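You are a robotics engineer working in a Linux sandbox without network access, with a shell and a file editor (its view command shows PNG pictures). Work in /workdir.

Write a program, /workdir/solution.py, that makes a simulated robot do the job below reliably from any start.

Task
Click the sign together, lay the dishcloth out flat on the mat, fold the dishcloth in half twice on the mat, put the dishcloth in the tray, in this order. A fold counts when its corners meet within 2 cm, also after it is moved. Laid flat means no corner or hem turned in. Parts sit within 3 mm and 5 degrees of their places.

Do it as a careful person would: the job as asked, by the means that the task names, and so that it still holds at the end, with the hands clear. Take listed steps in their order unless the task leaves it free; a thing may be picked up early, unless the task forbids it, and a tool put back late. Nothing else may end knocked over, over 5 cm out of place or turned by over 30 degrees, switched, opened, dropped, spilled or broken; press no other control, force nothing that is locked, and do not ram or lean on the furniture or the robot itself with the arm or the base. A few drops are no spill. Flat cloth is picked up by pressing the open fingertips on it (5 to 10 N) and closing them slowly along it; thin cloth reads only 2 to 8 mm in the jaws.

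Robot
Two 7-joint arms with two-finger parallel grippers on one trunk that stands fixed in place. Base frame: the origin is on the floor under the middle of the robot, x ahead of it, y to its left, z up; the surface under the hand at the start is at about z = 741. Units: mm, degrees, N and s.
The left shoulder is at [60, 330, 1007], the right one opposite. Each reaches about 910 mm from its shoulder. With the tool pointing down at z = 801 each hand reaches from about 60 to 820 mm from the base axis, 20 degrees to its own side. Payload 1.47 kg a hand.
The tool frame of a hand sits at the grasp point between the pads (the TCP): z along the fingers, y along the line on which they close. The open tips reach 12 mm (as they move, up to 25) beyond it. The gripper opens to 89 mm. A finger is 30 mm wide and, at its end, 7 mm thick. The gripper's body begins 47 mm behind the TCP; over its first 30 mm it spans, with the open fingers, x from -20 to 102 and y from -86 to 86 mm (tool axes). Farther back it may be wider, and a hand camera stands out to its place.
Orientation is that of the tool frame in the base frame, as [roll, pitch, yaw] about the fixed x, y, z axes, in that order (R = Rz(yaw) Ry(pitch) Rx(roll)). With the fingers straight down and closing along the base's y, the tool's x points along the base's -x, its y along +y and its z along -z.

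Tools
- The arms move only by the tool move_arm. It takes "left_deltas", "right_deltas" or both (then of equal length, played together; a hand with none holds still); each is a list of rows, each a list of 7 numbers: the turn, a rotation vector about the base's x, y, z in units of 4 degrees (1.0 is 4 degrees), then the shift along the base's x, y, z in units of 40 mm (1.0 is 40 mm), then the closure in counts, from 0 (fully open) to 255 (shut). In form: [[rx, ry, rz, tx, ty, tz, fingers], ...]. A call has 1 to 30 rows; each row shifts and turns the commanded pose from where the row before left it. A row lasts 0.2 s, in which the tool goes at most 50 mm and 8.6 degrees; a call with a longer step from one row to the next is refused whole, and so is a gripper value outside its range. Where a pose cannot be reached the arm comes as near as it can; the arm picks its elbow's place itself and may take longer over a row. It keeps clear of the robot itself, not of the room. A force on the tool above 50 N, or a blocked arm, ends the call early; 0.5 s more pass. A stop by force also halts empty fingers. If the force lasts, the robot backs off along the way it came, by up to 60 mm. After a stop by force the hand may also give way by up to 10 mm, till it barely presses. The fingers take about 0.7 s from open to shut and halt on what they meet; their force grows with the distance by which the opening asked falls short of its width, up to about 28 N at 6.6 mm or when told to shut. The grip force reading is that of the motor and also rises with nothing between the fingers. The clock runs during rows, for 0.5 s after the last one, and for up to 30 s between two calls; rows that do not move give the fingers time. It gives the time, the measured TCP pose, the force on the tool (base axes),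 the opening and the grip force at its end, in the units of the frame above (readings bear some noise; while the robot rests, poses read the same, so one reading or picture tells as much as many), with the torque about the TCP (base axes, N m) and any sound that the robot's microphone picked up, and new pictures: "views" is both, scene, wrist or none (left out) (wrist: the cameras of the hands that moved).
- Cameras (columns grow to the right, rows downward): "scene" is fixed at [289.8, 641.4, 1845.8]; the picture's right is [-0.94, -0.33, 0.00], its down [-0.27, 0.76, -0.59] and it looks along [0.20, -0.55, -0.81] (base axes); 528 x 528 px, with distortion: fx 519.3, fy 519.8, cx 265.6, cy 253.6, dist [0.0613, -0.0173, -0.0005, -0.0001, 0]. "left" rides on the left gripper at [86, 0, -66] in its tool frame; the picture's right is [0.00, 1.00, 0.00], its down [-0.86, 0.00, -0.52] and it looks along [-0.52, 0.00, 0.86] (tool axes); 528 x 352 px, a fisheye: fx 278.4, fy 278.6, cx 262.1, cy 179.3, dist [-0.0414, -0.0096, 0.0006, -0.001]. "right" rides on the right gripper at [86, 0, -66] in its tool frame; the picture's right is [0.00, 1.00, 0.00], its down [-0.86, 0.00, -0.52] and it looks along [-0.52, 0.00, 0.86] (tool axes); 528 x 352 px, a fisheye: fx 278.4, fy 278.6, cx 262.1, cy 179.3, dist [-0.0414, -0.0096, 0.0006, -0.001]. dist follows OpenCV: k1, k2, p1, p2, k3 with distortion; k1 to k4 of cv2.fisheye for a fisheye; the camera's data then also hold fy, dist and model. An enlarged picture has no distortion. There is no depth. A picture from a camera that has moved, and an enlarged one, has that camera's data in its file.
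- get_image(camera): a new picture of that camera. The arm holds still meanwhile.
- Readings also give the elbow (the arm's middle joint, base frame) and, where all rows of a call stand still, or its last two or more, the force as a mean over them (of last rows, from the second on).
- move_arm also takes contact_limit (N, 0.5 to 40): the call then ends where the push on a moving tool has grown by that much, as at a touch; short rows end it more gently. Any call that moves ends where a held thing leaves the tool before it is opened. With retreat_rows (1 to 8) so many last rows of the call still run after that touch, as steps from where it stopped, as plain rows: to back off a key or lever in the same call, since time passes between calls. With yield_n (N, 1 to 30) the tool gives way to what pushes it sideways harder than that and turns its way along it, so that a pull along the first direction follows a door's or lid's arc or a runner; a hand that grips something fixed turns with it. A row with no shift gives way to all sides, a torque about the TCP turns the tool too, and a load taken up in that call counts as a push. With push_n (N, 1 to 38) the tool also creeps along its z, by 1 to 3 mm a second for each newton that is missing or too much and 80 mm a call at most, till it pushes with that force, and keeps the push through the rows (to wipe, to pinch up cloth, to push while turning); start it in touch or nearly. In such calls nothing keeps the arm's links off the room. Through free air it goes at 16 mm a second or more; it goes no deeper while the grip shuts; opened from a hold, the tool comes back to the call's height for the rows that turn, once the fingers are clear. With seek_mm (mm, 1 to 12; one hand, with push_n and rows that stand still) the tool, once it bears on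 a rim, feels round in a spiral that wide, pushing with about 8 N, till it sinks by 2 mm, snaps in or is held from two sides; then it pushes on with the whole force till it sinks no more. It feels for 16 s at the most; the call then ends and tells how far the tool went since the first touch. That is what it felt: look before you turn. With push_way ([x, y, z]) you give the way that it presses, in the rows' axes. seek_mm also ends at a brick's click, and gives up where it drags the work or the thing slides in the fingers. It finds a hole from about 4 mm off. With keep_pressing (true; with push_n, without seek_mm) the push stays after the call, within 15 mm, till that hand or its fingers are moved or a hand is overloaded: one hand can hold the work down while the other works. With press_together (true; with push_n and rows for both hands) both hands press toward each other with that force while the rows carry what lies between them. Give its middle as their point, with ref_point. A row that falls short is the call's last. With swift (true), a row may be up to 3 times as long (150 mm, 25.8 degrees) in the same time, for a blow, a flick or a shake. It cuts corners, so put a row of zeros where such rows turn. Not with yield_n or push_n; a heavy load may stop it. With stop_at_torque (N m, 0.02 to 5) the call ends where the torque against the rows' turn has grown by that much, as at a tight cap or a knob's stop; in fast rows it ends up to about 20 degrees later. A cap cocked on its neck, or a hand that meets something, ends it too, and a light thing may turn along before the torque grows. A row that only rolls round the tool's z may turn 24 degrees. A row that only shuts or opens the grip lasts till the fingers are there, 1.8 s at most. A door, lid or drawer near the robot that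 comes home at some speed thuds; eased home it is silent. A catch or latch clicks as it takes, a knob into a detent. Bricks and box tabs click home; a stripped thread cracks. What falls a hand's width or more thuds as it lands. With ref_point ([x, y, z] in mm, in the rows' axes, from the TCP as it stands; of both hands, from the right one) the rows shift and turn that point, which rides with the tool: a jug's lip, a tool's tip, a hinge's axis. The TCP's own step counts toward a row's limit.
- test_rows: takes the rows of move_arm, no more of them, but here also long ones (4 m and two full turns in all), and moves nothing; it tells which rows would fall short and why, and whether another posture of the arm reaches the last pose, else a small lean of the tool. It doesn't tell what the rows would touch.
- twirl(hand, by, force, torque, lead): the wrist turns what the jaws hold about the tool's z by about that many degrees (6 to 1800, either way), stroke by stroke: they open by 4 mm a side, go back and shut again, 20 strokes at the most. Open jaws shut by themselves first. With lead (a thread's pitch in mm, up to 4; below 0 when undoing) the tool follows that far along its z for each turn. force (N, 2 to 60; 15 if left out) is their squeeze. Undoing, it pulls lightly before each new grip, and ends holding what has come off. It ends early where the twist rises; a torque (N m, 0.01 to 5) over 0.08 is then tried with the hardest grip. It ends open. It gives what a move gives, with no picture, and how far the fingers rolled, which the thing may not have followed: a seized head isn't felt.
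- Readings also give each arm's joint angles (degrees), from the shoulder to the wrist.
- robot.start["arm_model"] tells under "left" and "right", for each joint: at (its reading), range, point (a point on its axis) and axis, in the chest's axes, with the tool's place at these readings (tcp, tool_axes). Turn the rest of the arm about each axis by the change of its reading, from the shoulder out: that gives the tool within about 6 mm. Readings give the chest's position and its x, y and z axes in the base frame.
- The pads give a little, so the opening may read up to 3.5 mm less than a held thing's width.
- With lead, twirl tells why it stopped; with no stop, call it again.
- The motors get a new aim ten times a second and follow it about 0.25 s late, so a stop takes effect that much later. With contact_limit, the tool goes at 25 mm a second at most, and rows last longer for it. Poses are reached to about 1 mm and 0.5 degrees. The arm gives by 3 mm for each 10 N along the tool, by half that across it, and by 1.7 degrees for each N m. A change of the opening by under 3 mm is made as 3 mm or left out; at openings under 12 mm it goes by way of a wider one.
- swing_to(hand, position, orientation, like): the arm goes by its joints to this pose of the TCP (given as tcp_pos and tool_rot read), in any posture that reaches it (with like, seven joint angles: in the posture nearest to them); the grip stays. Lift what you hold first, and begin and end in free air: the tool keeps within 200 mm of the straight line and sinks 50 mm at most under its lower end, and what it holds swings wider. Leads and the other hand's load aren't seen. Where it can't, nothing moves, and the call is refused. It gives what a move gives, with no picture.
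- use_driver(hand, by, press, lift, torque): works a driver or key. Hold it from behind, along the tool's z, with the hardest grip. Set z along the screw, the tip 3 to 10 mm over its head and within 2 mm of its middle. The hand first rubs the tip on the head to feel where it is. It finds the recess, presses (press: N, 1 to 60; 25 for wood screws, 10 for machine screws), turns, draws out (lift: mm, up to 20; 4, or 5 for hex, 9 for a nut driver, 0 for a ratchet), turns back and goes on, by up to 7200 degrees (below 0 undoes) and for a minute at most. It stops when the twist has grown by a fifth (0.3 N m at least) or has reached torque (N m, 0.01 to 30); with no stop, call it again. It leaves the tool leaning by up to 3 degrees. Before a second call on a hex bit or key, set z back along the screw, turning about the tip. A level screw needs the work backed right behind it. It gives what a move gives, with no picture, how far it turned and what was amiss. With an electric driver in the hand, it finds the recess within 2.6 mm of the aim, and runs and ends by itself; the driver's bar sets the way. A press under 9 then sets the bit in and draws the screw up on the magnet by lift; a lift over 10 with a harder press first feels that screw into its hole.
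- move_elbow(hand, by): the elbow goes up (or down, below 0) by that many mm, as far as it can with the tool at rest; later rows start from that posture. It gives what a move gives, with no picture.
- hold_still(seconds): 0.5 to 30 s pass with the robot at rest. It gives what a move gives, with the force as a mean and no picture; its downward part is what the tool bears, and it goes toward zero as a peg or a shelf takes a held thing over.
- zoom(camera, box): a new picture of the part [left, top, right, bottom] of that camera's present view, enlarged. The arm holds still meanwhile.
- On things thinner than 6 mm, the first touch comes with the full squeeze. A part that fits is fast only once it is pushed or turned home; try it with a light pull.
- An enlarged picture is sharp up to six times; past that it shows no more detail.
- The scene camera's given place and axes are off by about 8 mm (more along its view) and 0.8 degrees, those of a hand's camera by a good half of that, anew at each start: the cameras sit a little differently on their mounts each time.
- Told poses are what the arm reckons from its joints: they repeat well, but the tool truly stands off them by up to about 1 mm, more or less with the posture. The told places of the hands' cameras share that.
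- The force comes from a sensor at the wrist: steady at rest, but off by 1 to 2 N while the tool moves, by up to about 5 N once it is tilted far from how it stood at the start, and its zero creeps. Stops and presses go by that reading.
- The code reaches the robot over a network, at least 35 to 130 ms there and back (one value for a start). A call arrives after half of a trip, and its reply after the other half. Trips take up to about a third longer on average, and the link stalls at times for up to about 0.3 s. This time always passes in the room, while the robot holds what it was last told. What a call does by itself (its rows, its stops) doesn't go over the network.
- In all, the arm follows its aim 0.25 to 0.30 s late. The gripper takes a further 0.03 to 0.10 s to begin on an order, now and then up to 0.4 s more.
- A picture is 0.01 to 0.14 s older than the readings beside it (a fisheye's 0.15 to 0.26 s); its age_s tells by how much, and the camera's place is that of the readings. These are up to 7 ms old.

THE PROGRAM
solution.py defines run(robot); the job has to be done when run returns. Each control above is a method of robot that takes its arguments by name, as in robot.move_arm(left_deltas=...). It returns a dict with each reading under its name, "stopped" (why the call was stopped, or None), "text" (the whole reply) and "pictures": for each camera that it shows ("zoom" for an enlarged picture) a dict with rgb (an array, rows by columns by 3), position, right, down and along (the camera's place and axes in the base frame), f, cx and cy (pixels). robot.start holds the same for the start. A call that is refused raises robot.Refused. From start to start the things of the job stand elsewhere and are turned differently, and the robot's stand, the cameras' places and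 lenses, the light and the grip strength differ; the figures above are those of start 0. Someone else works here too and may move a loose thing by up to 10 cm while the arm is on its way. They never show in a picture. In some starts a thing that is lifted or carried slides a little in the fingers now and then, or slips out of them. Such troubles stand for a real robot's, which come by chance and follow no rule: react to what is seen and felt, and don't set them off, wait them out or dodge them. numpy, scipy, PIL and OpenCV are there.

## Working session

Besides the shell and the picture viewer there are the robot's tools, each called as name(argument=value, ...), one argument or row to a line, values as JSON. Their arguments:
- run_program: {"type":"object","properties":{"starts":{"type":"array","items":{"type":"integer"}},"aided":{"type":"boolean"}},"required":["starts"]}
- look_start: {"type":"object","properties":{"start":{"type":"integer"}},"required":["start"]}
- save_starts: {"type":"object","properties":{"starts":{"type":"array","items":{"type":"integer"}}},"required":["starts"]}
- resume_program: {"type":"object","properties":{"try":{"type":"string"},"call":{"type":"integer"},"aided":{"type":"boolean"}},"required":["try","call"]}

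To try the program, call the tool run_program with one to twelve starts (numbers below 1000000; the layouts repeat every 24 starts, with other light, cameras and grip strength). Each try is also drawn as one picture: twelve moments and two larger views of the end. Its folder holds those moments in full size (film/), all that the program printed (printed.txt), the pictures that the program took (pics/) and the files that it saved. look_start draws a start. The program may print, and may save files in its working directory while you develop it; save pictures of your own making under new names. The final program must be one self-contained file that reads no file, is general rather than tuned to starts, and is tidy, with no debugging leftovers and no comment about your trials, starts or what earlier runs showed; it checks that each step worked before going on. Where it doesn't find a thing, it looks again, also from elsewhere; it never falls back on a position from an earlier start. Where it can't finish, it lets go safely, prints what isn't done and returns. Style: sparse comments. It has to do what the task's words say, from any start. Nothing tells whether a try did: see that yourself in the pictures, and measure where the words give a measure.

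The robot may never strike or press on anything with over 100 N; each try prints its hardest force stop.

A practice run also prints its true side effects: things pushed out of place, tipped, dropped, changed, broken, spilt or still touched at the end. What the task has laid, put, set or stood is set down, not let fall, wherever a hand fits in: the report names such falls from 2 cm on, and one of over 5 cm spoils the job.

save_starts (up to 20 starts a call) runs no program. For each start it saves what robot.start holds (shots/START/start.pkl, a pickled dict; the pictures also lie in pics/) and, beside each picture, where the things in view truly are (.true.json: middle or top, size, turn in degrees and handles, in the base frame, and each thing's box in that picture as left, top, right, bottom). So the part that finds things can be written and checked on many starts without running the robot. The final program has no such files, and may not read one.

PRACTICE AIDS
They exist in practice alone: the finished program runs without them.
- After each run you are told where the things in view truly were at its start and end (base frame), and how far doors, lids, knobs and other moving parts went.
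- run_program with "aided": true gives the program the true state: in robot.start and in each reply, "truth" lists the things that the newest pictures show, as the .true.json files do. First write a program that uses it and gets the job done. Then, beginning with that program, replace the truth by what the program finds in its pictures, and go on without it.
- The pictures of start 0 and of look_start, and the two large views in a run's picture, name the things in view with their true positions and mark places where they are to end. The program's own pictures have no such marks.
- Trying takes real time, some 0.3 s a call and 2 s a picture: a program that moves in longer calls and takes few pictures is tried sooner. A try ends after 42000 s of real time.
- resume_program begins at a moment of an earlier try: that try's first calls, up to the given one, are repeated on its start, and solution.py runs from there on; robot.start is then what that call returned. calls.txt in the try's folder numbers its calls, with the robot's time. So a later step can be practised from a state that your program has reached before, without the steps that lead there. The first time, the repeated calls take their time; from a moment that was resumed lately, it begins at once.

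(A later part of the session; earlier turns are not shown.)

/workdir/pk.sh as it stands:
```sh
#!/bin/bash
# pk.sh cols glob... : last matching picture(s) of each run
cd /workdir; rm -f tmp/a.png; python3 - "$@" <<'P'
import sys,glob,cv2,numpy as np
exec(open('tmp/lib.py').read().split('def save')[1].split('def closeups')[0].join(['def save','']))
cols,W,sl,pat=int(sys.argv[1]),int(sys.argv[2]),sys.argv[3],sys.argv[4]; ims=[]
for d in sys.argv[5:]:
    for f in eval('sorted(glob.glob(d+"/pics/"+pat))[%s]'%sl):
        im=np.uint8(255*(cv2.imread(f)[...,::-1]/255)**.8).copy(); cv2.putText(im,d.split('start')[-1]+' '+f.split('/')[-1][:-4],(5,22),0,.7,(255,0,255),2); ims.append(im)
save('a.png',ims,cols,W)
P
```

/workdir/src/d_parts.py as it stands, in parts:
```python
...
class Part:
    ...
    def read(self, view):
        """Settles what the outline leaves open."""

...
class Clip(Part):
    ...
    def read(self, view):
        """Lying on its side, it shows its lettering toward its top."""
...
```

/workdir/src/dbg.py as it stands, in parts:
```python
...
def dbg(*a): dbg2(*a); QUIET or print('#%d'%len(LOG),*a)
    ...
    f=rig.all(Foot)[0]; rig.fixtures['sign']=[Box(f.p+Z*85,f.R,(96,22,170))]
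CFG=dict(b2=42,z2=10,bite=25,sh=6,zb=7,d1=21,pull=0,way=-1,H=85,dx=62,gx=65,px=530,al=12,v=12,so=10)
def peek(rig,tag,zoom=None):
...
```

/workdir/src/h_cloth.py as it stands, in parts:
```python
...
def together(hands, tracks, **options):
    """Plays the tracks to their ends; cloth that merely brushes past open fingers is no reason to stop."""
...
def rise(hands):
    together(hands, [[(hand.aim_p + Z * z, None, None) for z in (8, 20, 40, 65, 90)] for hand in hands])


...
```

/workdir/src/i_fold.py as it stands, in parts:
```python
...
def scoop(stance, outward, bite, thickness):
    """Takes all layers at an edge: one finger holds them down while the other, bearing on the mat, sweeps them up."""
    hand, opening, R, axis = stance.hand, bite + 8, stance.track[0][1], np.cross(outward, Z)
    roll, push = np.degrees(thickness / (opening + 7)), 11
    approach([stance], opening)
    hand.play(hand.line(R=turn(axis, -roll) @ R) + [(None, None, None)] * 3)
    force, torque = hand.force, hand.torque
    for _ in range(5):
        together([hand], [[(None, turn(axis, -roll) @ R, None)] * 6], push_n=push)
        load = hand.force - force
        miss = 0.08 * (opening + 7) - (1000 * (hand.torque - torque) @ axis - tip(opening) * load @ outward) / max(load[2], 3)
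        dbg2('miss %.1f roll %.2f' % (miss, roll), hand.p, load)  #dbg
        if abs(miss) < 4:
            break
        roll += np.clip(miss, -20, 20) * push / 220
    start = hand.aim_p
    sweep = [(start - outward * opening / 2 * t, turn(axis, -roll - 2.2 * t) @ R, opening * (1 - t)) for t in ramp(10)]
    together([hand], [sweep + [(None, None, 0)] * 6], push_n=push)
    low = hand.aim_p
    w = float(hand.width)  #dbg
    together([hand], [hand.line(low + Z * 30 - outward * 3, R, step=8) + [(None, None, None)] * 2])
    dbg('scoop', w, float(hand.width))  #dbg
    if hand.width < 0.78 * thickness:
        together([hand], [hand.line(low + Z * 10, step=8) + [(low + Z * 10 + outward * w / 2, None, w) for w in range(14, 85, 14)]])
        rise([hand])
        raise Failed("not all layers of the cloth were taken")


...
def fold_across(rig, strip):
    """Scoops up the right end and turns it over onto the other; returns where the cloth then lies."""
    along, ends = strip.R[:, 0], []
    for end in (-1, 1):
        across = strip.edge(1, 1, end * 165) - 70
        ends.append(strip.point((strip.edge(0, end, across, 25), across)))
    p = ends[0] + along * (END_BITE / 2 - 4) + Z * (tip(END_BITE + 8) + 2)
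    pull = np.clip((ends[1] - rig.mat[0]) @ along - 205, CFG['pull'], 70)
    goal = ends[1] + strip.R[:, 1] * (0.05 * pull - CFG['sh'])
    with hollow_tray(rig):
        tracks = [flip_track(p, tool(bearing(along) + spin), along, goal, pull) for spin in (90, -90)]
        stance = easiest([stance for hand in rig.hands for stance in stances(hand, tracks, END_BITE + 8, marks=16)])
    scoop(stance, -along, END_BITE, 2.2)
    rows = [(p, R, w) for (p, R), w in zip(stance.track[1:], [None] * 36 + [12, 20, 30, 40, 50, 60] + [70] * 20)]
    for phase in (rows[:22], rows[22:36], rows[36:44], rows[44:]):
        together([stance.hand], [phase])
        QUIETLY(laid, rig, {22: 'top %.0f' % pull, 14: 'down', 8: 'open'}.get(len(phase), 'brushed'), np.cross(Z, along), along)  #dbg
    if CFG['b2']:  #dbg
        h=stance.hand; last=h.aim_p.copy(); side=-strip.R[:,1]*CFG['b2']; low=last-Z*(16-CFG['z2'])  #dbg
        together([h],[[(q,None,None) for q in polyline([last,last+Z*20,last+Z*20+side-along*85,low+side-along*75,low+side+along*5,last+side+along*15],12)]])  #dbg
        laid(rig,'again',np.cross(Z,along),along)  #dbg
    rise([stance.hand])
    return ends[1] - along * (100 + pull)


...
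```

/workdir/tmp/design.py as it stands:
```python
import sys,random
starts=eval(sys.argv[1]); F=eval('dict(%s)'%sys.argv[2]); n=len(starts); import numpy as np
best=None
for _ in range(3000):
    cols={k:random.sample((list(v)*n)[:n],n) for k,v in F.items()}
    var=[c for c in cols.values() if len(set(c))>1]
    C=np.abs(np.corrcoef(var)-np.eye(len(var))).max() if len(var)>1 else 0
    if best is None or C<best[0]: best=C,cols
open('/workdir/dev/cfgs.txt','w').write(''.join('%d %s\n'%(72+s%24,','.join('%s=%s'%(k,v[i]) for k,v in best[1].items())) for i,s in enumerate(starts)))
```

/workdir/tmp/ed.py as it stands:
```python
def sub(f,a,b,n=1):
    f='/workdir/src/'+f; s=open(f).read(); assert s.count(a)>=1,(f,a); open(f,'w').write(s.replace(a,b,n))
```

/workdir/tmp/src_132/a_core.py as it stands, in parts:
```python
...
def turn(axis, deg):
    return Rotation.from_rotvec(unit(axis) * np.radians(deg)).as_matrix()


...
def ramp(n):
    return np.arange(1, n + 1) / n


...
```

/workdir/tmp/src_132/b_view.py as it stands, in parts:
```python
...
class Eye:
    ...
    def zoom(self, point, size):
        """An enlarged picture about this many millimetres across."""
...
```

run_program(
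  starts=[72,74,75,76,78,79,83,87,89,90,91,94],
  aided=true,
)

```text
start 72: the program ran to its end; ended at 238 s after 131 calls; force stops 0; side effects: none; picture: runs/136_start72/film.png
truly, at the start (base frame, mm): card frame middle [678.0, -317.0, 769.0], turned -164.0 degrees; offer card middle [693.0, 149.0, 778.0], turned -87.0 degrees; header clip middle [689.0, 272.0, 755.0], turned 82.0 degrees; sign post middle [685.0, -209.0, 749.0], turned 176.0 degrees; sign post middle [670.0, -111.0, 749.0], turned 98.0 degrees; dishcloth middle [458.0, 253.0, 739.0], its own corners [[316.0, 462.0, 741.0], [273.0, 199.0, 674.0], [592.0, 52.0, 742.0], [691.0, 315.0, 741.0]], 100% lying open; mat top [490.0, -100.0, 741.0], turned -90.0 degrees; show tray top [545.0, -543.0, 744.0], turned -80.0 degrees
truly, at the end (base frame, mm): card frame middle [678.0, -317.0, 769.0], turned -164.0 degrees; offer card middle [693.0, 149.0, 778.0], turned -87.0 degrees; header clip middle [689.0, 272.0, 755.0], turned 82.0 degrees; sign post middle [685.0, -209.0, 749.0], turned 176.0 degrees; sign post middle [670.0, -111.0, 749.0], turned 98.0 degrees; dishcloth middle [571.0, -522.0, 750.0], its own corners [[625.0, -422.0, 766.0], [622.0, -423.0, 760.0], [623.0, -420.0, 760.0], [623.0, -424.0, 754.0]], 26% lying open; mat top [490.0, -100.0, 741.0], turned -90.0 degrees; show tray top [545.0, -543.0, 744.0], turned -80.0 degrees; tray middle [545.0, -543.0, 771.0], turned -80.0 degrees

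start 74: the program ran to its end; ended at 234 s after 129 calls; force stops 0; side effects: none; picture: runs/136_start74/film.png
truly, at the start (base frame, mm): card frame middle [746.0, -218.0, 768.0], turned 42.0 degrees; offer card middle [724.0, 163.0, 778.0], turned -62.0 degrees; header clip middle [749.0, 254.0, 755.0], turned -138.0 degrees; sign post middle [667.0, -189.0, 749.0], turned -68.0 degrees; dishcloth middle [449.0, 237.0, 739.0], its own corners [[273.0, 397.0, 711.0], [276.0, 119.0, 690.0], [634.0, 90.0, 742.0], [655.0, 361.0, 741.0]], 95% lying open; mat top [490.0, -100.0, 741.0], turned -90.0 degrees; show tray top [610.0, -449.0, 744.0], turned -94.0 degrees; card block middle [723.0, 162.0, 750.0], turned -62.0 degrees; sign foot middle [715.0, 0.0, 752.0], turned -90.0 degrees
truly, at the end (base frame, mm): card frame middle [746.0, -218.0, 768.0], turned 42.0 degrees; offer card middle [724.0, 163.0, 778.0], turned -62.0 degrees; header clip middle [749.0, 254.0, 755.0], turned -138.0 degrees; sign post middle [615.0, 199.0, 749.0], turned 124.0 degrees; sign post middle [667.0, -189.0, 749.0], turned -68.0 degrees; dishcloth middle [546.0, -435.0, 750.0], its own corners [[603.0, -334.0, 767.0], [599.0, -335.0, 765.0], [594.0, -336.0, 761.0], [595.0, -339.0, 755.0]], 26% lying open; mat top [490.0, -100.0, 741.0], turned -90.0 degrees; show tray top [610.0, -449.0, 744.0], turned -94.0 degrees; tray middle [610.0, -449.0, 771.0], turned -94.0 degrees

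start 75: the program ran to its end; ended at 266 s after 142 calls; force stops 0; side effects: none; picture: runs/136_start75/film.png
truly, at the start (base frame, mm): card frame middle [620.0, -316.0, 769.0], turned -156.0 degrees; offer card middle [679.0, 106.0, 778.0], turned -88.0 degrees; header clip middle [637.0, 122.0, 755.0], turned -90.0 degrees; sign post middle [657.0, -143.0, 749.0], turned 165.0 degrees; sign post middle [663.0, -226.0, 749.0], turned -94.0 degrees; dishcloth middle [408.0, 213.0, 740.0], its own corners [[218.0, 345.0, 702.0], [217.0, 64.0, 725.0], [614.0, 87.0, 741.0], [593.0, 368.0, 741.0]], 100% lying open; mat top [440.0, -150.0, 741.0], turned -90.0 degrees; show tray top [544.0, -545.0, 744.0], turned -101.0 degrees; card block middle [677.0, 106.0, 750.0], turned -88.0 degrees; sign foot middle [665.0, -50.0, 752.0], turned -90.0 degrees; leaflet middle [838.0, -18.0, 873.0], turned -98.0 degrees
truly, at the end (base frame, mm): card frame middle [620.0, -316.0, 769.0], turned -156.0 degrees; offer card middle [679.0, 106.0, 778.0], turned -88.0 degrees; header clip middle [637.0, 122.0, 755.0], turned -90.0 degrees; sign post middle [657.0, -143.0, 749.0], turned 165.0 degrees; sign post middle [663.0, -226.0, 749.0], turned -94.0 degrees; dishcloth middle [485.0, -516.0, 750.0], its own corners [[565.0, -432.0, 766.0], [545.0, -423.0, 777.0], [539.0, -427.0, 768.0], [542.0, -430.0, 762.0]], 28% lying open; mat top [440.0, -150.0, 741.0], turned -90.0 degrees; show tray top [544.0, -545.0, 744.0], turned -101.0 degrees; tray middle [544.0, -545.0, 771.0], turned -101.0 degrees

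start 76: the program ran to its end; ended at 263 s after 146 calls; force stops 0; side effects: none; picture: runs/136_start76/film.png
truly, at the start (base frame, mm): card frame middle [619.0, -209.0, 769.0], turned 18.0 degrees; offer card middle [644.0, 78.0, 778.0], turned -92.0 degrees; header clip middle [706.0, 148.0, 755.0], turned 96.0 degrees; sign post middle [659.0, -328.0, 749.0], turned 115.0 degrees; sign post middle [742.0, -320.0, 749.0], turned -153.0 degrees; dishcloth middle [402.0, 270.0, 739.0], its own corners [[249.0, 472.0, 741.0], [223.0, 204.0, 671.0], [547.0, 77.0, 742.0], [631.0, 345.0, 741.0]], 100% lying open; mat top [440.0, -150.0, 741.0], turned -90.0 degrees; show tray top [490.0, -585.0, 744.0], turned -92.0 degrees
truly, at the end (base frame, mm): card frame middle [619.0, -209.0, 769.0], turned 18.0 degrees; offer card middle [644.0, 78.0, 778.0], turned -92.0 degrees; header clip middle [706.0, 148.0, 755.0], turned 96.0 degrees; sign post middle [659.0, -328.0, 749.0], turned 115.0 degrees; sign post middle [742.0, -320.0, 749.0], turned -153.0 degrees; dishcloth middle [421.0, -566.0, 751.0], its own corners [[488.0, -476.0, 761.0], [487.0, -479.0, 756.0], [485.0, -475.0, 760.0], [488.0, -475.0, 758.0]], 27% lying open; mat top [440.0, -150.0, 741.0], turned -90.0 degrees; show tray top [490.0, -585.0, 744.0], turned -92.0 degrees; tray middle [490.0, -585.0, 771.0], turned -92.0 degrees

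start 78: the program ran to its end; ended at 251 s after 135 calls; force stops 0; side effects: none; picture: runs/136_start78/film.png
truly, at the start (base frame, mm): card frame middle [730.0, -184.0, 768.0], turned 11.0 degrees; offer card middle [705.0, 273.0, 778.0], turned -88.0 degrees; header clip middle [632.0, 271.0, 755.0], turned 58.0 degrees; sign post middle [732.0, 163.0, 749.0], turned -108.0 degrees; sign post middle [698.0, 32.0, 749.0], turned -12.0 degrees; dishcloth middle [421.0, 375.0, 740.0], its own corners [[241.0, 553.0, 741.0], [213.0, 275.0, 709.0], [593.0, 205.0, 742.0], [638.0, 483.0, 741.0]], 100% lying open; mat top [440.0, 50.0, 741.0], turned -90.0 degrees; show tray top [475.0, -394.0, 744.0], turned -90.0 degrees; tray middle [475.0, -394.0, 771.0], turned -90.0 degrees; sign foot middle [665.0, 150.0, 752.0], turned -90.0 degrees; card block middle [703.0, 273.0, 750.0], turned -88.0 degrees
truly, at the end (base frame, mm): card frame middle [730.0, -184.0, 768.0], turned 11.0 degrees; offer card middle [705.0, 273.0, 778.0], turned -88.0 degrees; header clip middle [632.0, 271.0, 755.0], turned 58.0 degrees; sign post middle [732.0, 163.0, 749.0], turned -108.0 degrees; sign post middle [698.0, 32.0, 749.0], turned -12.0 degrees; dishcloth middle [450.0, -397.0, 752.0], its own corners [[531.0, -286.0, 787.0], [520.0, -320.0, 747.0], [509.0, -324.0, 747.0], [509.0, -329.0, 745.0]], 26% lying open; mat top [440.0, 50.0, 741.0], turned -90.0 degrees; show tray top [476.0, -402.0, 744.0], turned -89.0 degrees; tray middle [476.0, -402.0, 772.0], turned -89.0 degrees

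start 79: the program ran to its end; ended at 282 s after 155 calls; force stops 0; side effects: none; picture: runs/136_start79/film.png
truly, at the start (base frame, mm): card frame middle [712.0, -244.0, 768.0], turned 175.0 degrees; offer card middle [581.0, 219.0, 778.0], turned -60.0 degrees; header clip middle [592.0, 334.0, 755.0], turned -137.0 degrees; sign post middle [651.0, -147.0, 749.0], turned -98.0 degrees; sign post middle [597.0, -94.0, 749.0], turned 95.0 degrees; dishcloth middle [361.0, 337.0, 739.0], its own corners [[212.0, 542.0, 741.0], [173.0, 276.0, 679.0], [502.0, 141.0, 742.0], [592.0, 407.0, 741.0]], 100% lying open; mat top [390.0, -50.0, 741.0], turned -90.0 degrees; show tray top [499.0, -434.0, 744.0], turned -95.0 degrees; card block middle [579.0, 218.0, 750.0], turned -60.0 degrees; sign foot middle [615.0, 50.0, 752.0], turned -90.0 degrees; leaflet middle [812.0, 90.0, 873.0], turned -90.0 degrees
truly, at the end (base frame, mm): card frame middle [712.0, -244.0, 768.0], turned 175.0 degrees; offer card middle [581.0, 219.0, 778.0], turned -60.0 degrees; header clip middle [586.0, 335.0, 755.0], turned -144.0 degrees; sign post middle [651.0, -147.0, 749.0], turned -98.0 degrees; sign post middle [597.0, -94.0, 749.0], turned 95.0 degrees; dishcloth middle [437.0, -414.0, 751.0], its own corners [[502.0, -319.0, 776.0], [502.0, -317.0, 773.0], [496.0, -328.0, 749.0], [498.0, -332.0, 745.0]], 26% lying open; mat top [390.0, -50.0, 741.0], turned -90.0 degrees; show tray top [499.0, -434.0, 744.0], turned -95.0 degrees; tray middle [499.0, -434.0, 771.0], turned -95.0 degrees

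start 83: the program ran to its end; ended at 254 s after 138 calls; force stops 0; side effects: none; picture: runs/136_start83/film.png
truly, at the start (base frame, mm): card frame middle [715.0, -44.0, 768.0], turned 104.0 degrees; offer card middle [625.0, 317.0, 778.0], turned -119.0 degrees; header clip middle [758.0, 407.0, 755.0], turned -20.0 degrees; sign post middle [694.0, -169.0, 749.0], turned -71.0 degrees; sign post middle [615.0, 53.0, 750.0], turned -17.0 degrees; dishcloth middle [400.0, 460.0, 739.0], its own corners [[233.0, 651.0, 740.0], [225.0, 379.0, 673.0], [556.0, 276.0, 742.0], [623.0, 549.0, 741.0]], 99% lying open; mat top [440.0, 50.0, 741.0], turned -90.0 degrees; show tray top [565.0, -367.0, 744.0], turned -94.0 degrees; card block middle [623.0, 318.0, 750.0], turned -119.0 degrees; tray middle [565.0, -367.0, 771.0], turned -94.0 degrees; sign foot middle [665.0, 150.0, 752.0], turned -90.0 degrees
truly, at the end (base frame, mm): card frame middle [715.0, -44.0, 768.0], turned 104.0 degrees; offer card middle [625.0, 317.0, 778.0], turned -119.0 degrees; header clip middle [758.0, 407.0, 755.0], turned -20.0 degrees; sign post middle [694.0, -169.0, 749.0], turned -71.0 degrees; sign post middle [613.0, 48.0, 750.0], turned -106.0 degrees; dishcloth middle [511.0, -358.0, 752.0], its own corners [[551.0, -244.0, 799.0], [571.0, -264.0, 745.0], [561.0, -284.0, 746.0], [564.0, -288.0, 745.0]], 26% lying open; mat top [440.0, 50.0, 741.0], turned -90.0 degrees; show tray top [565.0, -367.0, 744.0], turned -94.0 degrees; tray middle [565.0, -367.0, 771.0], turned -94.0 degrees; stock carton middle [870.0, -470.0, 795.0], turned -90.0 degrees

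start 87: the program ran to its end; ended at 278 s after 149 calls; force stops 0; side effects: none; picture: runs/136_start87/film.png
truly, at the start (base frame, mm): card frame middle [660.0, -177.0, 768.0], turned -77.0 degrees; offer card middle [705.0, 235.0, 778.0], turned -63.0 degrees; header clip middle [572.0, 276.0, 756.0], turned 88.0 degrees; sign post middle [616.0, 240.0, 749.0], turned 106.0 degrees; sign post middle [681.0, -8.0, 749.0], turned -111.0 degrees; dishcloth middle [481.0, 402.0, 741.0], its own corners [[234.0, 454.0, 741.0], [347.0, 196.0, 742.0], [717.0, 353.0, 741.0], [604.0, 610.0, 741.0]], 100% lying open; mat top [440.0, 0.0, 741.0], turned -90.0 degrees; show tray top [496.0, -448.0, 744.0], turned -103.0 degrees; card block middle [703.0, 235.0, 750.0], turned -63.0 degrees; sign foot middle [665.0, 100.0, 752.0], turned -90.0 degrees
truly, at the end (base frame, mm): card frame middle [660.0, -177.0, 768.0], turned -77.0 degrees; offer card middle [705.0, 235.0, 778.0], turned -63.0 degrees; header clip middle [451.0, -210.0, 747.0], turned -179.0 degrees; sign post middle [616.0, 240.0, 749.0], turned 106.0 degrees; sign post middle [681.0, -8.0, 749.0], turned -111.0 degrees; dishcloth middle [439.0, -413.0, 751.0], its own corners [[522.0, -338.0, 765.0], [522.0, -341.0, 758.0], [498.0, -323.0, 783.0], [503.0, -329.0, 773.0]], 27% lying open; mat top [440.0, 0.0, 741.0], turned -90.0 degrees; show tray top [496.0, -448.0, 744.0], turned -103.0 degrees; tray middle [496.0, -448.0, 771.0], turned -103.0 degrees
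Trying again: the second fold is not neat.

start 89: the program ran to its end; ended at 244 s after 133 calls; force stops 0; side effects: none; picture: runs/136_start89/film.png
truly, at the start (base frame, mm): card frame middle [640.0, -146.0, 769.0], turned -168.0 degrees; offer card middle [687.0, 216.0, 778.0], turned -70.0 degrees; header clip middle [716.0, 326.0, 755.0], turned -90.0 degrees; sign post middle [650.0, -49.0, 749.0], turned 162.0 degrees; sign post middle [723.0, -103.0, 749.0], turned -98.0 degrees; dishcloth middle [384.0, 328.0, 736.0], its own corners [[230.0, 485.0, 689.0], [228.0, 206.0, 674.0], [569.0, 178.0, 742.0], [584.0, 459.0, 741.0]], 92% lying open; mat top [440.0, 0.0, 741.0], turned -90.0 degrees; show tray top [495.0, -425.0, 744.0], turned -99.0 degrees; tray middle [495.0, -425.0, 771.0], turned -99.0 degrees; card block middle [686.0, 216.0, 750.0], turned -70.0 degrees; sign foot middle [665.0, 100.0, 752.0], turned -90.0 degrees; leaflet middle [860.0, 113.0, 873.0], turned -88.0 degrees; stock carton middle [870.0, -520.0, 795.0], turned -90.0 degrees
truly, at the end (base frame, mm): card frame middle [640.0, -146.0, 769.0], turned -168.0 degrees; offer card middle [687.0, 216.0, 778.0], turned -70.0 degrees; header clip middle [716.0, 326.0, 755.0], turned -90.0 degrees; sign post middle [650.0, -49.0, 749.0], turned 162.0 degrees; sign post middle [723.0, -103.0, 749.0], turned -98.0 degrees; dishcloth middle [434.0, -400.0, 751.0], its own corners [[508.0, -315.0, 764.0], [506.0, -316.0, 760.0], [501.0, -312.0, 765.0], [503.0, -313.0, 762.0]], 27% lying open; mat top [440.0, 0.0, 741.0], turned -90.0 degrees; show tray top [495.0, -425.0, 744.0], turned -99.0 degrees; tray middle [495.0, -425.0, 771.0], turned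 -99.0 degrees

start 90: the program ran to its end; ended at 246 s after 135 calls; force stops 0; side effects: none; picture: runs/136_start90/film.png
truly, at the start (base frame, mm): card frame middle [701.0, 25.0, 768.0], turned 112.0 degrees; offer card middle [765.0, 292.0, 778.0], turned -102.0 degrees; header clip middle [727.0, 407.0, 755.0], turned -135.0 degrees; sign post middle [688.0, 313.0, 749.0], turned -3.0 degrees; sign post middle [674.0, -82.0, 750.0], turned 31.0 degrees; dishcloth middle [455.0, 448.0, 739.0], its own corners [[269.0, 574.0, 696.0], [268.0, 294.0, 726.0], [664.0, 328.0, 741.0], [637.0, 608.0, 741.0]], 100% lying open; mat top [490.0, 50.0, 741.0], turned -90.0 degrees; show tray top [561.0, -386.0, 744.0], turned -88.0 degrees; sign foot middle [715.0, 150.0, 752.0], turned -90.0 degrees; card block middle [763.0, 292.0, 750.0], turned -102.0 degrees
truly, at the end (base frame, mm): card frame middle [701.0, 25.0, 768.0], turned 112.0 degrees; offer card middle [765.0, 292.0, 778.0], turned -102.0 degrees; header clip middle [727.0, 407.0, 755.0], turned -135.0 degrees; sign post middle [688.0, 313.0, 749.0], turned -3.0 degrees; sign post middle [674.0, -82.0, 750.0], turned 31.0 degrees; dishcloth middle [508.0, -367.0, 751.0], its own corners [[564.0, -275.0, 767.0], [560.0, -276.0, 765.0], [560.0, -270.0, 772.0], [563.0, -271.0, 767.0]], 26% lying open; mat top [490.0, 50.0, 741.0], turned -90.0 degrees; show tray top [561.0, -386.0, 744.0], turned -88.0 degrees; tray middle [561.0, -386.0, 771.0], turned -88.0 degrees

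start 91: the program ran to its end; ended at 244 s after 136 calls; force stops 0; side effects: none; picture: runs/136_start91/film.png
truly, at the start (base frame, mm): card frame middle [669.0, -75.0, 768.0], turned -85.0 degrees; offer card middle [709.0, 313.0, 778.0], turned -87.0 degrees; header clip middle [718.0, 443.0, 755.0], turned -23.0 degrees; sign post middle [704.0, 47.0, 749.0], turned 46.0 degrees; sign post middle [780.0, -97.0, 749.0], turned -25.0 degrees; dishcloth middle [473.0, 459.0, 740.0], its own corners [[259.0, 562.0, 708.0], [298.0, 286.0, 741.0], [694.0, 361.0, 741.0], [638.0, 637.0, 741.0]], 100% lying open; mat top [490.0, 50.0, 741.0], turned -90.0 degrees; show tray top [551.0, -321.0, 744.0], turned -99.0 degrees; tray middle [551.0, -321.0, 771.0], turned -99.0 degrees
truly, at the end (base frame, mm): card frame middle [669.0, -75.0, 768.0], turned -85.0 degrees; offer card middle [709.0, 313.0, 778.0], turned -87.0 degrees; header clip middle [718.0, 443.0, 755.0], turned -23.0 degrees; sign post middle [704.0, 47.0, 749.0], turned 46.0 degrees; sign post middle [780.0, -97.0, 749.0], turned -25.0 degrees; dishcloth middle [488.0, -296.0, 751.0], its own corners [[560.0, -208.0, 764.0], [560.0, -212.0, 759.0], [544.0, -203.0, 772.0], [547.0, -204.0, 768.0]], 26% lying open; mat top [490.0, 50.0, 741.0], turned -90.0 degrees; show tray top [551.0, -321.0, 744.0], turned -99.0 degrees; tray middle [551.0, -321.0, 771.0], turned -99.0 degrees

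start 94: the program ran to its end; ended at 239 s after 128 calls; force stops 0; side effects: none; picture: runs/136_start94/film.png
truly, at the start (base frame, mm): card frame middle [702.0, -204.0, 768.0], turned -170.0 degrees; offer card middle [639.0, 302.0, 778.0], turned -62.0 degrees; header clip middle [679.0, 409.0, 755.0], turned 107.0 degrees; sign post middle [761.0, -99.0, 749.0], turned -139.0 degrees; sign post middle [645.0, -81.0, 749.0], turned -127.0 degrees; dishcloth middle [405.0, 338.0, 739.0], its own corners [[227.0, 515.0, 731.0], [223.0, 237.0, 686.0], [576.0, 168.0, 742.0], [620.0, 446.0, 741.0]], 100% lying open; mat top [440.0, 0.0, 741.0], turned -90.0 degrees; show tray top [540.0, -423.0, 744.0], turned -98.0 degrees; card block middle [637.0, 301.0, 750.0], turned -62.0 degrees; tray middle [540.0, -423.0, 771.0], turned -98.0 degrees; sign foot middle [665.0, 100.0, 752.0], turned -90.0 degrees
truly, at the end (base frame, mm): card frame middle [702.0, -204.0, 768.0], turned -170.0 degrees; offer card middle [639.0, 302.0, 778.0], turned -62.0 degrees; header clip middle [679.0, 409.0, 755.0], turned 107.0 degrees; sign post middle [761.0, -99.0, 749.0], turned -139.0 degrees; sign post middle [645.0, -81.0, 749.0], turned -127.0 degrees; dishcloth middle [481.0, -398.0, 750.0], its own corners [[547.0, -309.0, 767.0], [546.0, -313.0, 762.0], [534.0, -304.0, 775.0], [536.0, -306.0, 768.0]], 26% lying open; mat top [440.0, 0.0, 741.0], turned -90.0 degrees; show tray top [540.0, -423.0, 744.0], turned -98.0 degrees; tray middle [540.0, -423.0, 771.0], turned -98.0 degrees
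```

```bash
cd /workdir; python tmp/coll.py 136
```

```text
136:72 bite26.5,z212,zb8.5 [1,-4][7,-5] p0 sc 8/4 14/13 B [13,-5,12] | Q [[0,-4,-2],[4,3,1],[11,14,7]] 23 dy 0 | [8,9,7] - | T [[1,-4,-6],[2,-3,0],[-2,-2,6]] 12 m0.89
136:74 bite24,z212,zb7 [-1,-5][5,-6] p61 sc 6/6 8/6 B [2,9,9] | Q [[0,-6,-1],[-4,2,2],[-1,11,7]] 19 dy 6 | [-6,5,8] - | T [[-1,-3,-6],[-5,0,4],[-9,1,6]] 15 m0.88
136:75 bite24,z29.5,zb8.5 [-2,-3][6,-8] p26 sc 8/6 10/7 B [1,16,3] | Q [[-2,-3,-1],[-5,5,1],[0,12,6]] 17 dy 2 | [-13,-2,6] - | T [[-3,-3,-6],[-6,4,9],[-26,-5,-2]] 27 m0.92
136:76 bite24,z29.5,zb7 [-2,-2][4,-8] p5 sc 8/6 6/4 B [2,17,4] | Q [[-3,-2,-1],[-4,2,1],[4,14,8]] 20 dy 0 | [-3,2,9] - | T [[-3,0,-2],[-2,-4,-4],[-3,-1,1]] 6 m0.96
136:78 bite26.5,z212,zb7 [0,-5][5,-7] p0 sc 6/6 12/6 B [2,2,14] | Q [[1,-5,-1],[-8,10,0],[-7,76,-2]] 81 dy 25 | [-7,75,-2] - | T [[-1,-5,-2],[-11,5,0],[-18,40,40]] 64 m0.89
136:79 bite26.5,z29.5,zb8.5 [-1,-2][4,-4] p26 sc 8/4 6/4 B [18,21,9] | Q [[-1,-1,-1],[7,35,-1],[14,40,2]] 44 dy 0 | [13,41,3] - | T [[-2,-4,-4],[-6,11,24],[-6,9,27]] 34 m0.93
136:83 bite26.5,z212,zb8.5 [0,-3][6,-6] p0 sc 6/6 7/6 B [-5,6,10] | Q [[1,-3,-1],[-19,24,-2],[-4,82,-2]] 85 dy 12 | [-5,82,-2] - | T [[-2,-4,-1],[-13,18,-1],[4,41,53]] 71 m0.90
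136:87 bite24,z29.5,zb8.5 [0,-7][4,-7] p0 sc 6/6 6/4 B [2,0,5] | Q [[0,-9,-1],[0,3,2],[3,6,9]] 19 dy 113 | [3,5,9] - | T [[-6,-5,-10],[-26,-15,-25],[-25,-12,-18]] 39 m0.89
136:89 bite26.5,z29.5,zb7 [-1,-2][4,-7] p0 sc 8/7 5/5 B [2,4,10] | Q [[-1,-2,-1],[-3,4,2],[0,5,9]] 12 dy 34 | [-1,2,9] - | T [[-2,-1,-3],[-5,-4,-5],[-7,-3,-1]] 8 m0.88
136:90 bite24,z212,zb8.5 [-3,-5][4,-7] p0 sc 8/6 4/3 B [3,4,9] | Q [[-1,-5,0],[-2,0,2],[2,1,11]] 13 dy 25 | [1,-3,11] - | T [[-3,-1,-5],[1,-6,-7],[-3,-5,-5]] 9 m0.91
136:91 bite26.5,z29.5,zb7 [-2,-5][4,-9] p46 sc 6/6 5/4 B [-3,-1,12] | Q [[-2,-5,-1],[-7,-1,0],[-4,2,9]] 12 dy 46 | [-6,0,9] - | T [[-3,-1,-4],[-16,-9,-13],[-16,-5,-8]] 22 m0.90
136:94 bite24,z212,zb7 [-2,-6][5,-8] p0 sc 8/6 7/6 B [5,10,3] | Q [[-1,-6,-1],[0,-3,2],[6,6,8]] 17 dy 2 | [3,0,9] - | T [[-2,-2,-7],[-11,-10,-13],[-13,-6,-8]] 20 m0.91
```

```bash
cd /workdir; cat > tmp/e1.py <<'P'
from ed import sub
s=open('/workdir/src/i_fold.py').read(); a=s.index("    if CFG['b2']:"); b=s.index("    rise([stance.hand])\n    return ends[1]"); open('/workdir/src/i_fold.py','w').write(s[:a]+s[b:])
sub('i_fold.py','''    sweep = [(start - outward * opening / 2 * t, turn(axis, -roll - 2.2 * t) @ R, opening * (1 - t)) for t in ramp(10)]
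    together([hand], [sweep + [(None, None, 0)] * 6], push_n=push)
''','''    sweep = [(start - outward * opening / 2 * t, turn(axis, -roll - 2.2 * t) @ R, opening * (1 - t)) for t in ramp(10)]
    if CFG['film'] and thickness>3:  #dbg
        snap=lambda: hand.eye.zoom(hand.p+hand.R[:,2]*15,75); snap()  #dbg
        for part in (sweep[:3],sweep[3:6]): together([hand],[part+[(None,None,None)]],push_n=push); snap()  #dbg
        sweep=[sweep[8][:2]+(0,),sweep[9]]  #dbg
    together([hand], [sweep + [(None, None, 0)] * 6], push_n=push)
    if CFG['film'] and thickness>3: snap()  #dbg
''')
sub('i_fold.py','''    dbg('scoop', w, float(hand.width))  #dbg
''','''    dbg('scoop', w, float(hand.width))  #dbg
    if CFG['film'] and thickness>3: snap()  #dbg
''')
sub('dbg.py','b2=42,z2=10,bite=25,sh=6,','film=0,bite=25,sh=3,')
P
cd tmp && python3 e1.py; cd ..; python tmp/design.py "[75,76,72,94,90,82]" "film=(1,),bite=(23,27)"; ./mk.sh e69; python3 -c "import solution"
```

```text
(no output)
```

run_program(
  starts=[75,76,72,94,90,82],
  aided=true,
)

```text
start 75: the program ran to its end; ended at 268 s after 150 calls; force stops 0; side effects: none; picture: runs/137_start75/film.png
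truly, at the start (base frame, mm): card frame middle [620.0, -316.0, 769.0], turned -156.0 degrees; offer card middle [679.0, 106.0, 778.0], turned -88.0 degrees; header clip middle [637.0, 122.0, 755.0], turned -90.0 degrees; sign post middle [657.0, -143.0, 749.0], turned 165.0 degrees; sign post middle [663.0, -226.0, 749.0], turned -94.0 degrees; dishcloth middle [408.0, 213.0, 740.0], its own corners [[218.0, 345.0, 702.0], [217.0, 64.0, 725.0], [614.0, 87.0, 741.0], [593.0, 368.0, 741.0]], 100% lying open; mat top [440.0, -150.0, 741.0], turned -90.0 degrees; show tray top [544.0, -545.0, 744.0], turned -101.0 degrees; card block middle [677.0, 106.0, 750.0], turned -88.0 degrees; sign foot middle [665.0, -50.0, 752.0], turned -90.0 degrees; leaflet middle [838.0, -18.0, 873.0], turned -98.0 degrees
truly, at the end (base frame, mm): card frame middle [620.0, -316.0, 769.0], turned -156.0 degrees; offer card middle [679.0, 106.0, 778.0], turned -88.0 degrees; header clip middle [637.0, 122.0, 755.0], turned -90.0 degrees; sign post middle [657.0, -143.0, 749.0], turned 165.0 degrees; sign post middle [663.0, -226.0, 749.0], turned -94.0 degrees; dishcloth middle [477.0, -518.0, 750.0], its own corners [[532.0, -425.0, 774.0], [532.0, -425.0, 770.0], [532.0, -425.0, 768.0], [535.0, -429.0, 761.0]], 27% lying open; mat top [440.0, -150.0, 741.0], turned -90.0 degrees; show tray top [544.0, -545.0, 744.0], turned -101.0 degrees; tray middle [544.0, -545.0, 771.0], turned -101.0 degrees

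start 76: the program ran to its end; ended at 270 s after 158 calls; force stops 0; side effects: none; picture: runs/137_start76/film.png
truly, at the start (base frame, mm): card frame middle [619.0, -209.0, 769.0], turned 18.0 degrees; offer card middle [644.0, 78.0, 778.0], turned -92.0 degrees; header clip middle [706.0, 148.0, 755.0], turned 96.0 degrees; sign post middle [659.0, -328.0, 749.0], turned 115.0 degrees; sign post middle [742.0, -320.0, 749.0], turned -153.0 degrees; dishcloth middle [402.0, 270.0, 739.0], its own corners [[249.0, 472.0, 741.0], [223.0, 204.0, 671.0], [547.0, 77.0, 742.0], [631.0, 345.0, 741.0]], 100% lying open; mat top [440.0, -150.0, 741.0], turned -90.0 degrees; show tray top [490.0, -585.0, 744.0], turned -92.0 degrees
truly, at the end (base frame, mm): card frame middle [619.0, -209.0, 769.0], turned 18.0 degrees; offer card middle [644.0, 78.0, 778.0], turned -92.0 degrees; header clip middle [706.0, 148.0, 755.0], turned 96.0 degrees; sign post middle [659.0, -328.0, 749.0], turned 115.0 degrees; sign post middle [742.0, -320.0, 749.0], turned -153.0 degrees; dishcloth middle [429.0, -565.0, 750.0], its own corners [[501.0, -481.0, 759.0], [502.0, -484.0, 753.0], [500.0, -474.0, 762.0], [502.0, -474.0, 760.0]], 26% lying open; mat top [440.0, -150.0, 741.0], turned -90.0 degrees; show tray top [490.0, -585.0, 744.0], turned -92.0 degrees; tray middle [490.0, -585.0, 771.0], turned -92.0 degrees

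start 72: the program ran to its end; ended at 280 s after 162 calls; force stops 0; side effects: none; picture: runs/137_start72/film.png
truly, at the start (base frame, mm): card frame middle [678.0, -317.0, 769.0], turned -164.0 degrees; offer card middle [693.0, 149.0, 778.0], turned -87.0 degrees; header clip middle [689.0, 272.0, 755.0], turned 82.0 degrees; sign post middle [685.0, -209.0, 749.0], turned 176.0 degrees; sign post middle [670.0, -111.0, 749.0], turned 98.0 degrees; dishcloth middle [458.0, 253.0, 739.0], its own corners [[316.0, 462.0, 741.0], [273.0, 199.0, 674.0], [592.0, 52.0, 742.0], [691.0, 315.0, 741.0]], 100% lying open; mat top [490.0, -100.0, 741.0], turned -90.0 degrees; show tray top [545.0, -543.0, 744.0], turned -80.0 degrees
truly, at the end (base frame, mm): card frame middle [678.0, -317.0, 769.0], turned -164.0 degrees; offer card middle [693.0, 149.0, 778.0], turned -87.0 degrees; header clip middle [689.0, 272.0, 755.0], turned 82.0 degrees; sign post middle [685.0, -211.0, 749.0], turned -94.0 degrees; sign post middle [670.0, -111.0, 749.0], turned 98.0 degrees; dishcloth middle [550.0, -524.0, 751.0], its own corners [[585.0, -425.0, 766.0], [566.0, -423.0, 775.0], [569.0, -421.0, 776.0], [570.0, -421.0, 771.0]], 27% lying open; mat top [490.0, -100.0, 741.0], turned -90.0 degrees; show tray top [545.0, -543.0, 744.0], turned -80.0 degrees; tray middle [545.0, -543.0, 771.0], turned -80.0 degrees

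start 94: the program ran to its end; ended at 291 s after 166 calls; force stops 0; side effects: none; picture: runs/137_start94/film.png
truly, at the start (base frame, mm): card frame middle [702.0, -204.0, 768.0], turned -170.0 degrees; offer card middle [639.0, 302.0, 778.0], turned -62.0 degrees; header clip middle [679.0, 409.0, 755.0], turned 107.0 degrees; sign post middle [761.0, -99.0, 749.0], turned -139.0 degrees; sign post middle [645.0, -81.0, 749.0], turned -127.0 degrees; dishcloth middle [405.0, 338.0, 739.0], its own corners [[227.0, 515.0, 731.0], [223.0, 237.0, 686.0], [576.0, 168.0, 742.0], [620.0, 446.0, 741.0]], 100% lying open; mat top [440.0, 0.0, 741.0], turned -90.0 degrees; show tray top [540.0, -423.0, 744.0], turned -98.0 degrees; card block middle [637.0, 301.0, 750.0], turned -62.0 degrees; tray middle [540.0, -423.0, 771.0], turned -98.0 degrees; sign foot middle [665.0, 100.0, 752.0], turned -90.0 degrees
truly, at the end (base frame, mm): card frame middle [702.0, -204.0, 768.0], turned -170.0 degrees; offer card middle [639.0, 302.0, 778.0], turned -62.0 degrees; header clip middle [679.0, 409.0, 755.0], turned 107.0 degrees; sign post middle [761.0, -99.0, 749.0], turned -139.0 degrees; sign post middle [645.0, -81.0, 749.0], turned -127.0 degrees; dishcloth middle [475.0, -390.0, 752.0], its own corners [[525.0, -305.0, 777.0], [518.0, -301.0, 779.0], [527.0, -297.0, 784.0], [530.0, -301.0, 776.0]], 27% lying open; mat top [440.0, 0.0, 741.0], turned -90.0 degrees; show tray top [540.0, -423.0, 744.0], turned -98.0 degrees; tray middle [540.0, -423.0, 771.0], turned -98.0 degrees
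FAILED the cloth does not lie folded in the tray

start 90: the program ran to its end; ended at 247 s after 140 calls; force stops 0; side effects: none; picture: runs/137_start90/film.png
truly, at the start (base frame, mm): card frame middle [701.0, 25.0, 768.0], turned 112.0 degrees; offer card middle [765.0, 292.0, 778.0], turned -102.0 degrees; header clip middle [727.0, 407.0, 755.0], turned -135.0 degrees; sign post middle [688.0, 313.0, 749.0], turned -3.0 degrees; sign post middle [674.0, -82.0, 750.0], turned 31.0 degrees; dishcloth middle [455.0, 448.0, 739.0], its own corners [[269.0, 574.0, 696.0], [268.0, 294.0, 726.0], [664.0, 328.0, 741.0], [637.0, 608.0, 741.0]], 100% lying open; mat top [490.0, 50.0, 741.0], turned -90.0 degrees; show tray top [561.0, -386.0, 744.0], turned -88.0 degrees; sign foot middle [715.0, 150.0, 752.0], turned -90.0 degrees; card block middle [763.0, 292.0, 750.0], turned -102.0 degrees
truly, at the end (base frame, mm): card frame middle [701.0, 25.0, 768.0], turned 112.0 degrees; offer card middle [765.0, 292.0, 778.0], turned -102.0 degrees; header clip middle [727.0, 407.0, 755.0], turned -135.0 degrees; sign post middle [688.0, 313.0, 749.0], turned -3.0 degrees; sign post middle [674.0, -82.0, 750.0], turned 31.0 degrees; dishcloth middle [501.0, -365.0, 751.0], its own corners [[555.0, -274.0, 768.0], [548.0, -272.0, 773.0], [539.0, -265.0, 782.0], [545.0, -269.0, 773.0]], 27% lying open; mat top [490.0, 50.0, 741.0], turned -90.0 degrees; show tray top [561.0, -386.0, 744.0], turned -88.0 degrees; tray middle [561.0, -386.0, 771.0], turned -88.0 degrees

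start 82: the program ran to its end; ended at 226 s after 135 calls; force stops 0; side effects: none; picture: runs/137_start82/film.png
truly, at the start (base frame, mm): card frame middle [700.0, -240.0, 768.0], turned -79.0 degrees; offer card middle [743.0, 162.0, 778.0], turned -100.0 degrees; header clip middle [721.0, 269.0, 755.0], turned -3.0 degrees; sign post middle [676.0, -98.0, 750.0], turned -20.0 degrees; sign post middle [767.0, -70.0, 749.0], turned 109.0 degrees; dishcloth middle [461.0, 312.0, 740.0], its own corners [[267.0, 431.0, 698.0], [274.0, 153.0, 736.0], [673.0, 198.0, 741.0], [637.0, 477.0, 741.0]], 100% lying open; mat top [490.0, -50.0, 741.0], turned -90.0 degrees; show tray top [592.0, -472.0, 744.0], turned -91.0 degrees; sign foot middle [715.0, 50.0, 752.0], turned -90.0 degrees
truly, at the end (base frame, mm): card frame middle [700.0, -240.0, 768.0], turned -79.0 degrees; offer card middle [743.0, 162.0, 778.0], turned -100.0 degrees; header clip middle [721.0, 269.0, 755.0], turned -3.0 degrees; sign post middle [676.0, -98.0, 750.0], turned -20.0 degrees; sign post middle [767.0, -70.0, 749.0], turned 109.0 degrees; dishcloth middle [526.0, -454.0, 751.0], its own corners [[580.0, -361.0, 767.0], [577.0, -360.0, 766.0], [585.0, -358.0, 766.0], [587.0, -360.0, 762.0]], 26% lying open; mat top [490.0, -50.0, 741.0], turned -90.0 degrees; show tray top [592.0, -472.0, 744.0], turned -91.0 degrees; tray middle [592.0, -472.0, 772.0], turned -91.0 degrees
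```

```bash
cd /workdir; python tmp/coll.py 137; ./pk.sh 5 1600 "-6:-1" "*_zoom.png" runs/137_start*
```

```text
137:72 film1,bite23 [2,-3][5,-4] p0 sc 8/6 6/4 B [13,-5,13] | Q [[1,-3,-2],[8,3,1],[14,-5,13]] 20 dy 1 | [13,-5,12] - | T [[-1,0,-5],[4,-1,-1],[-13,-10,-10]] 21 m0.91
137:75 film1,bite27 [-1,-5][5,-7] p24 sc 7/6 6/4 B [6,15,3] | Q [[0,-4,-1],[-2,4,2],[7,13,7]] 20 dy 4 | [5,7,7] - | T [[-3,-4,-7],[0,0,2],[0,0,6]] 14 m0.88
137:76 film1,bite27 [-2,-1][4,-7] p2 sc 7/7 6/5 B [10,16,5] | Q [[-2,-1,-1],[3,2,1],[10,10,8]] 19 dy 2 | [5,3,8] - | T [[-2,0,-2],[-3,-10,-9],[-1,-7,-3]] 14 m0.96
137:82 film1,bite23 [0,-5][4,-7] p0 sc 6/6 4/4 B [6,11,3] | Q [[1,-5,-2],[3,2,0],[8,9,7]] 18 dy 2 | [5,3,8] - | T [[-2,-2,-4],[8,-1,0],[5,-2,1]] 11 m0.90
137:90 film1,bite27 [-3,-3][3,-8] p0 sc 8/6 8/6 B [8,1,12] | Q [[-2,-3,-1],[4,2,9],[8,1,12]] 17 dy 32 | [6,-2,14] - | T [[-5,-5,-9],[-7,-9,-9],[-14,-12,-14]] 23 m0.93
137:94 film1,bite23 [-2,-5][3,-7] p0 sc 8/6 8/6 B [11,-6,10] | Q [[0,-6,-1],[8,-3,2],[12,-6,10]] 16 dy 1 | [10,-6,10] - | T [[-2,-4,-8],[9,-3,-5],[3,-8,-7]] 12 m0.85
```

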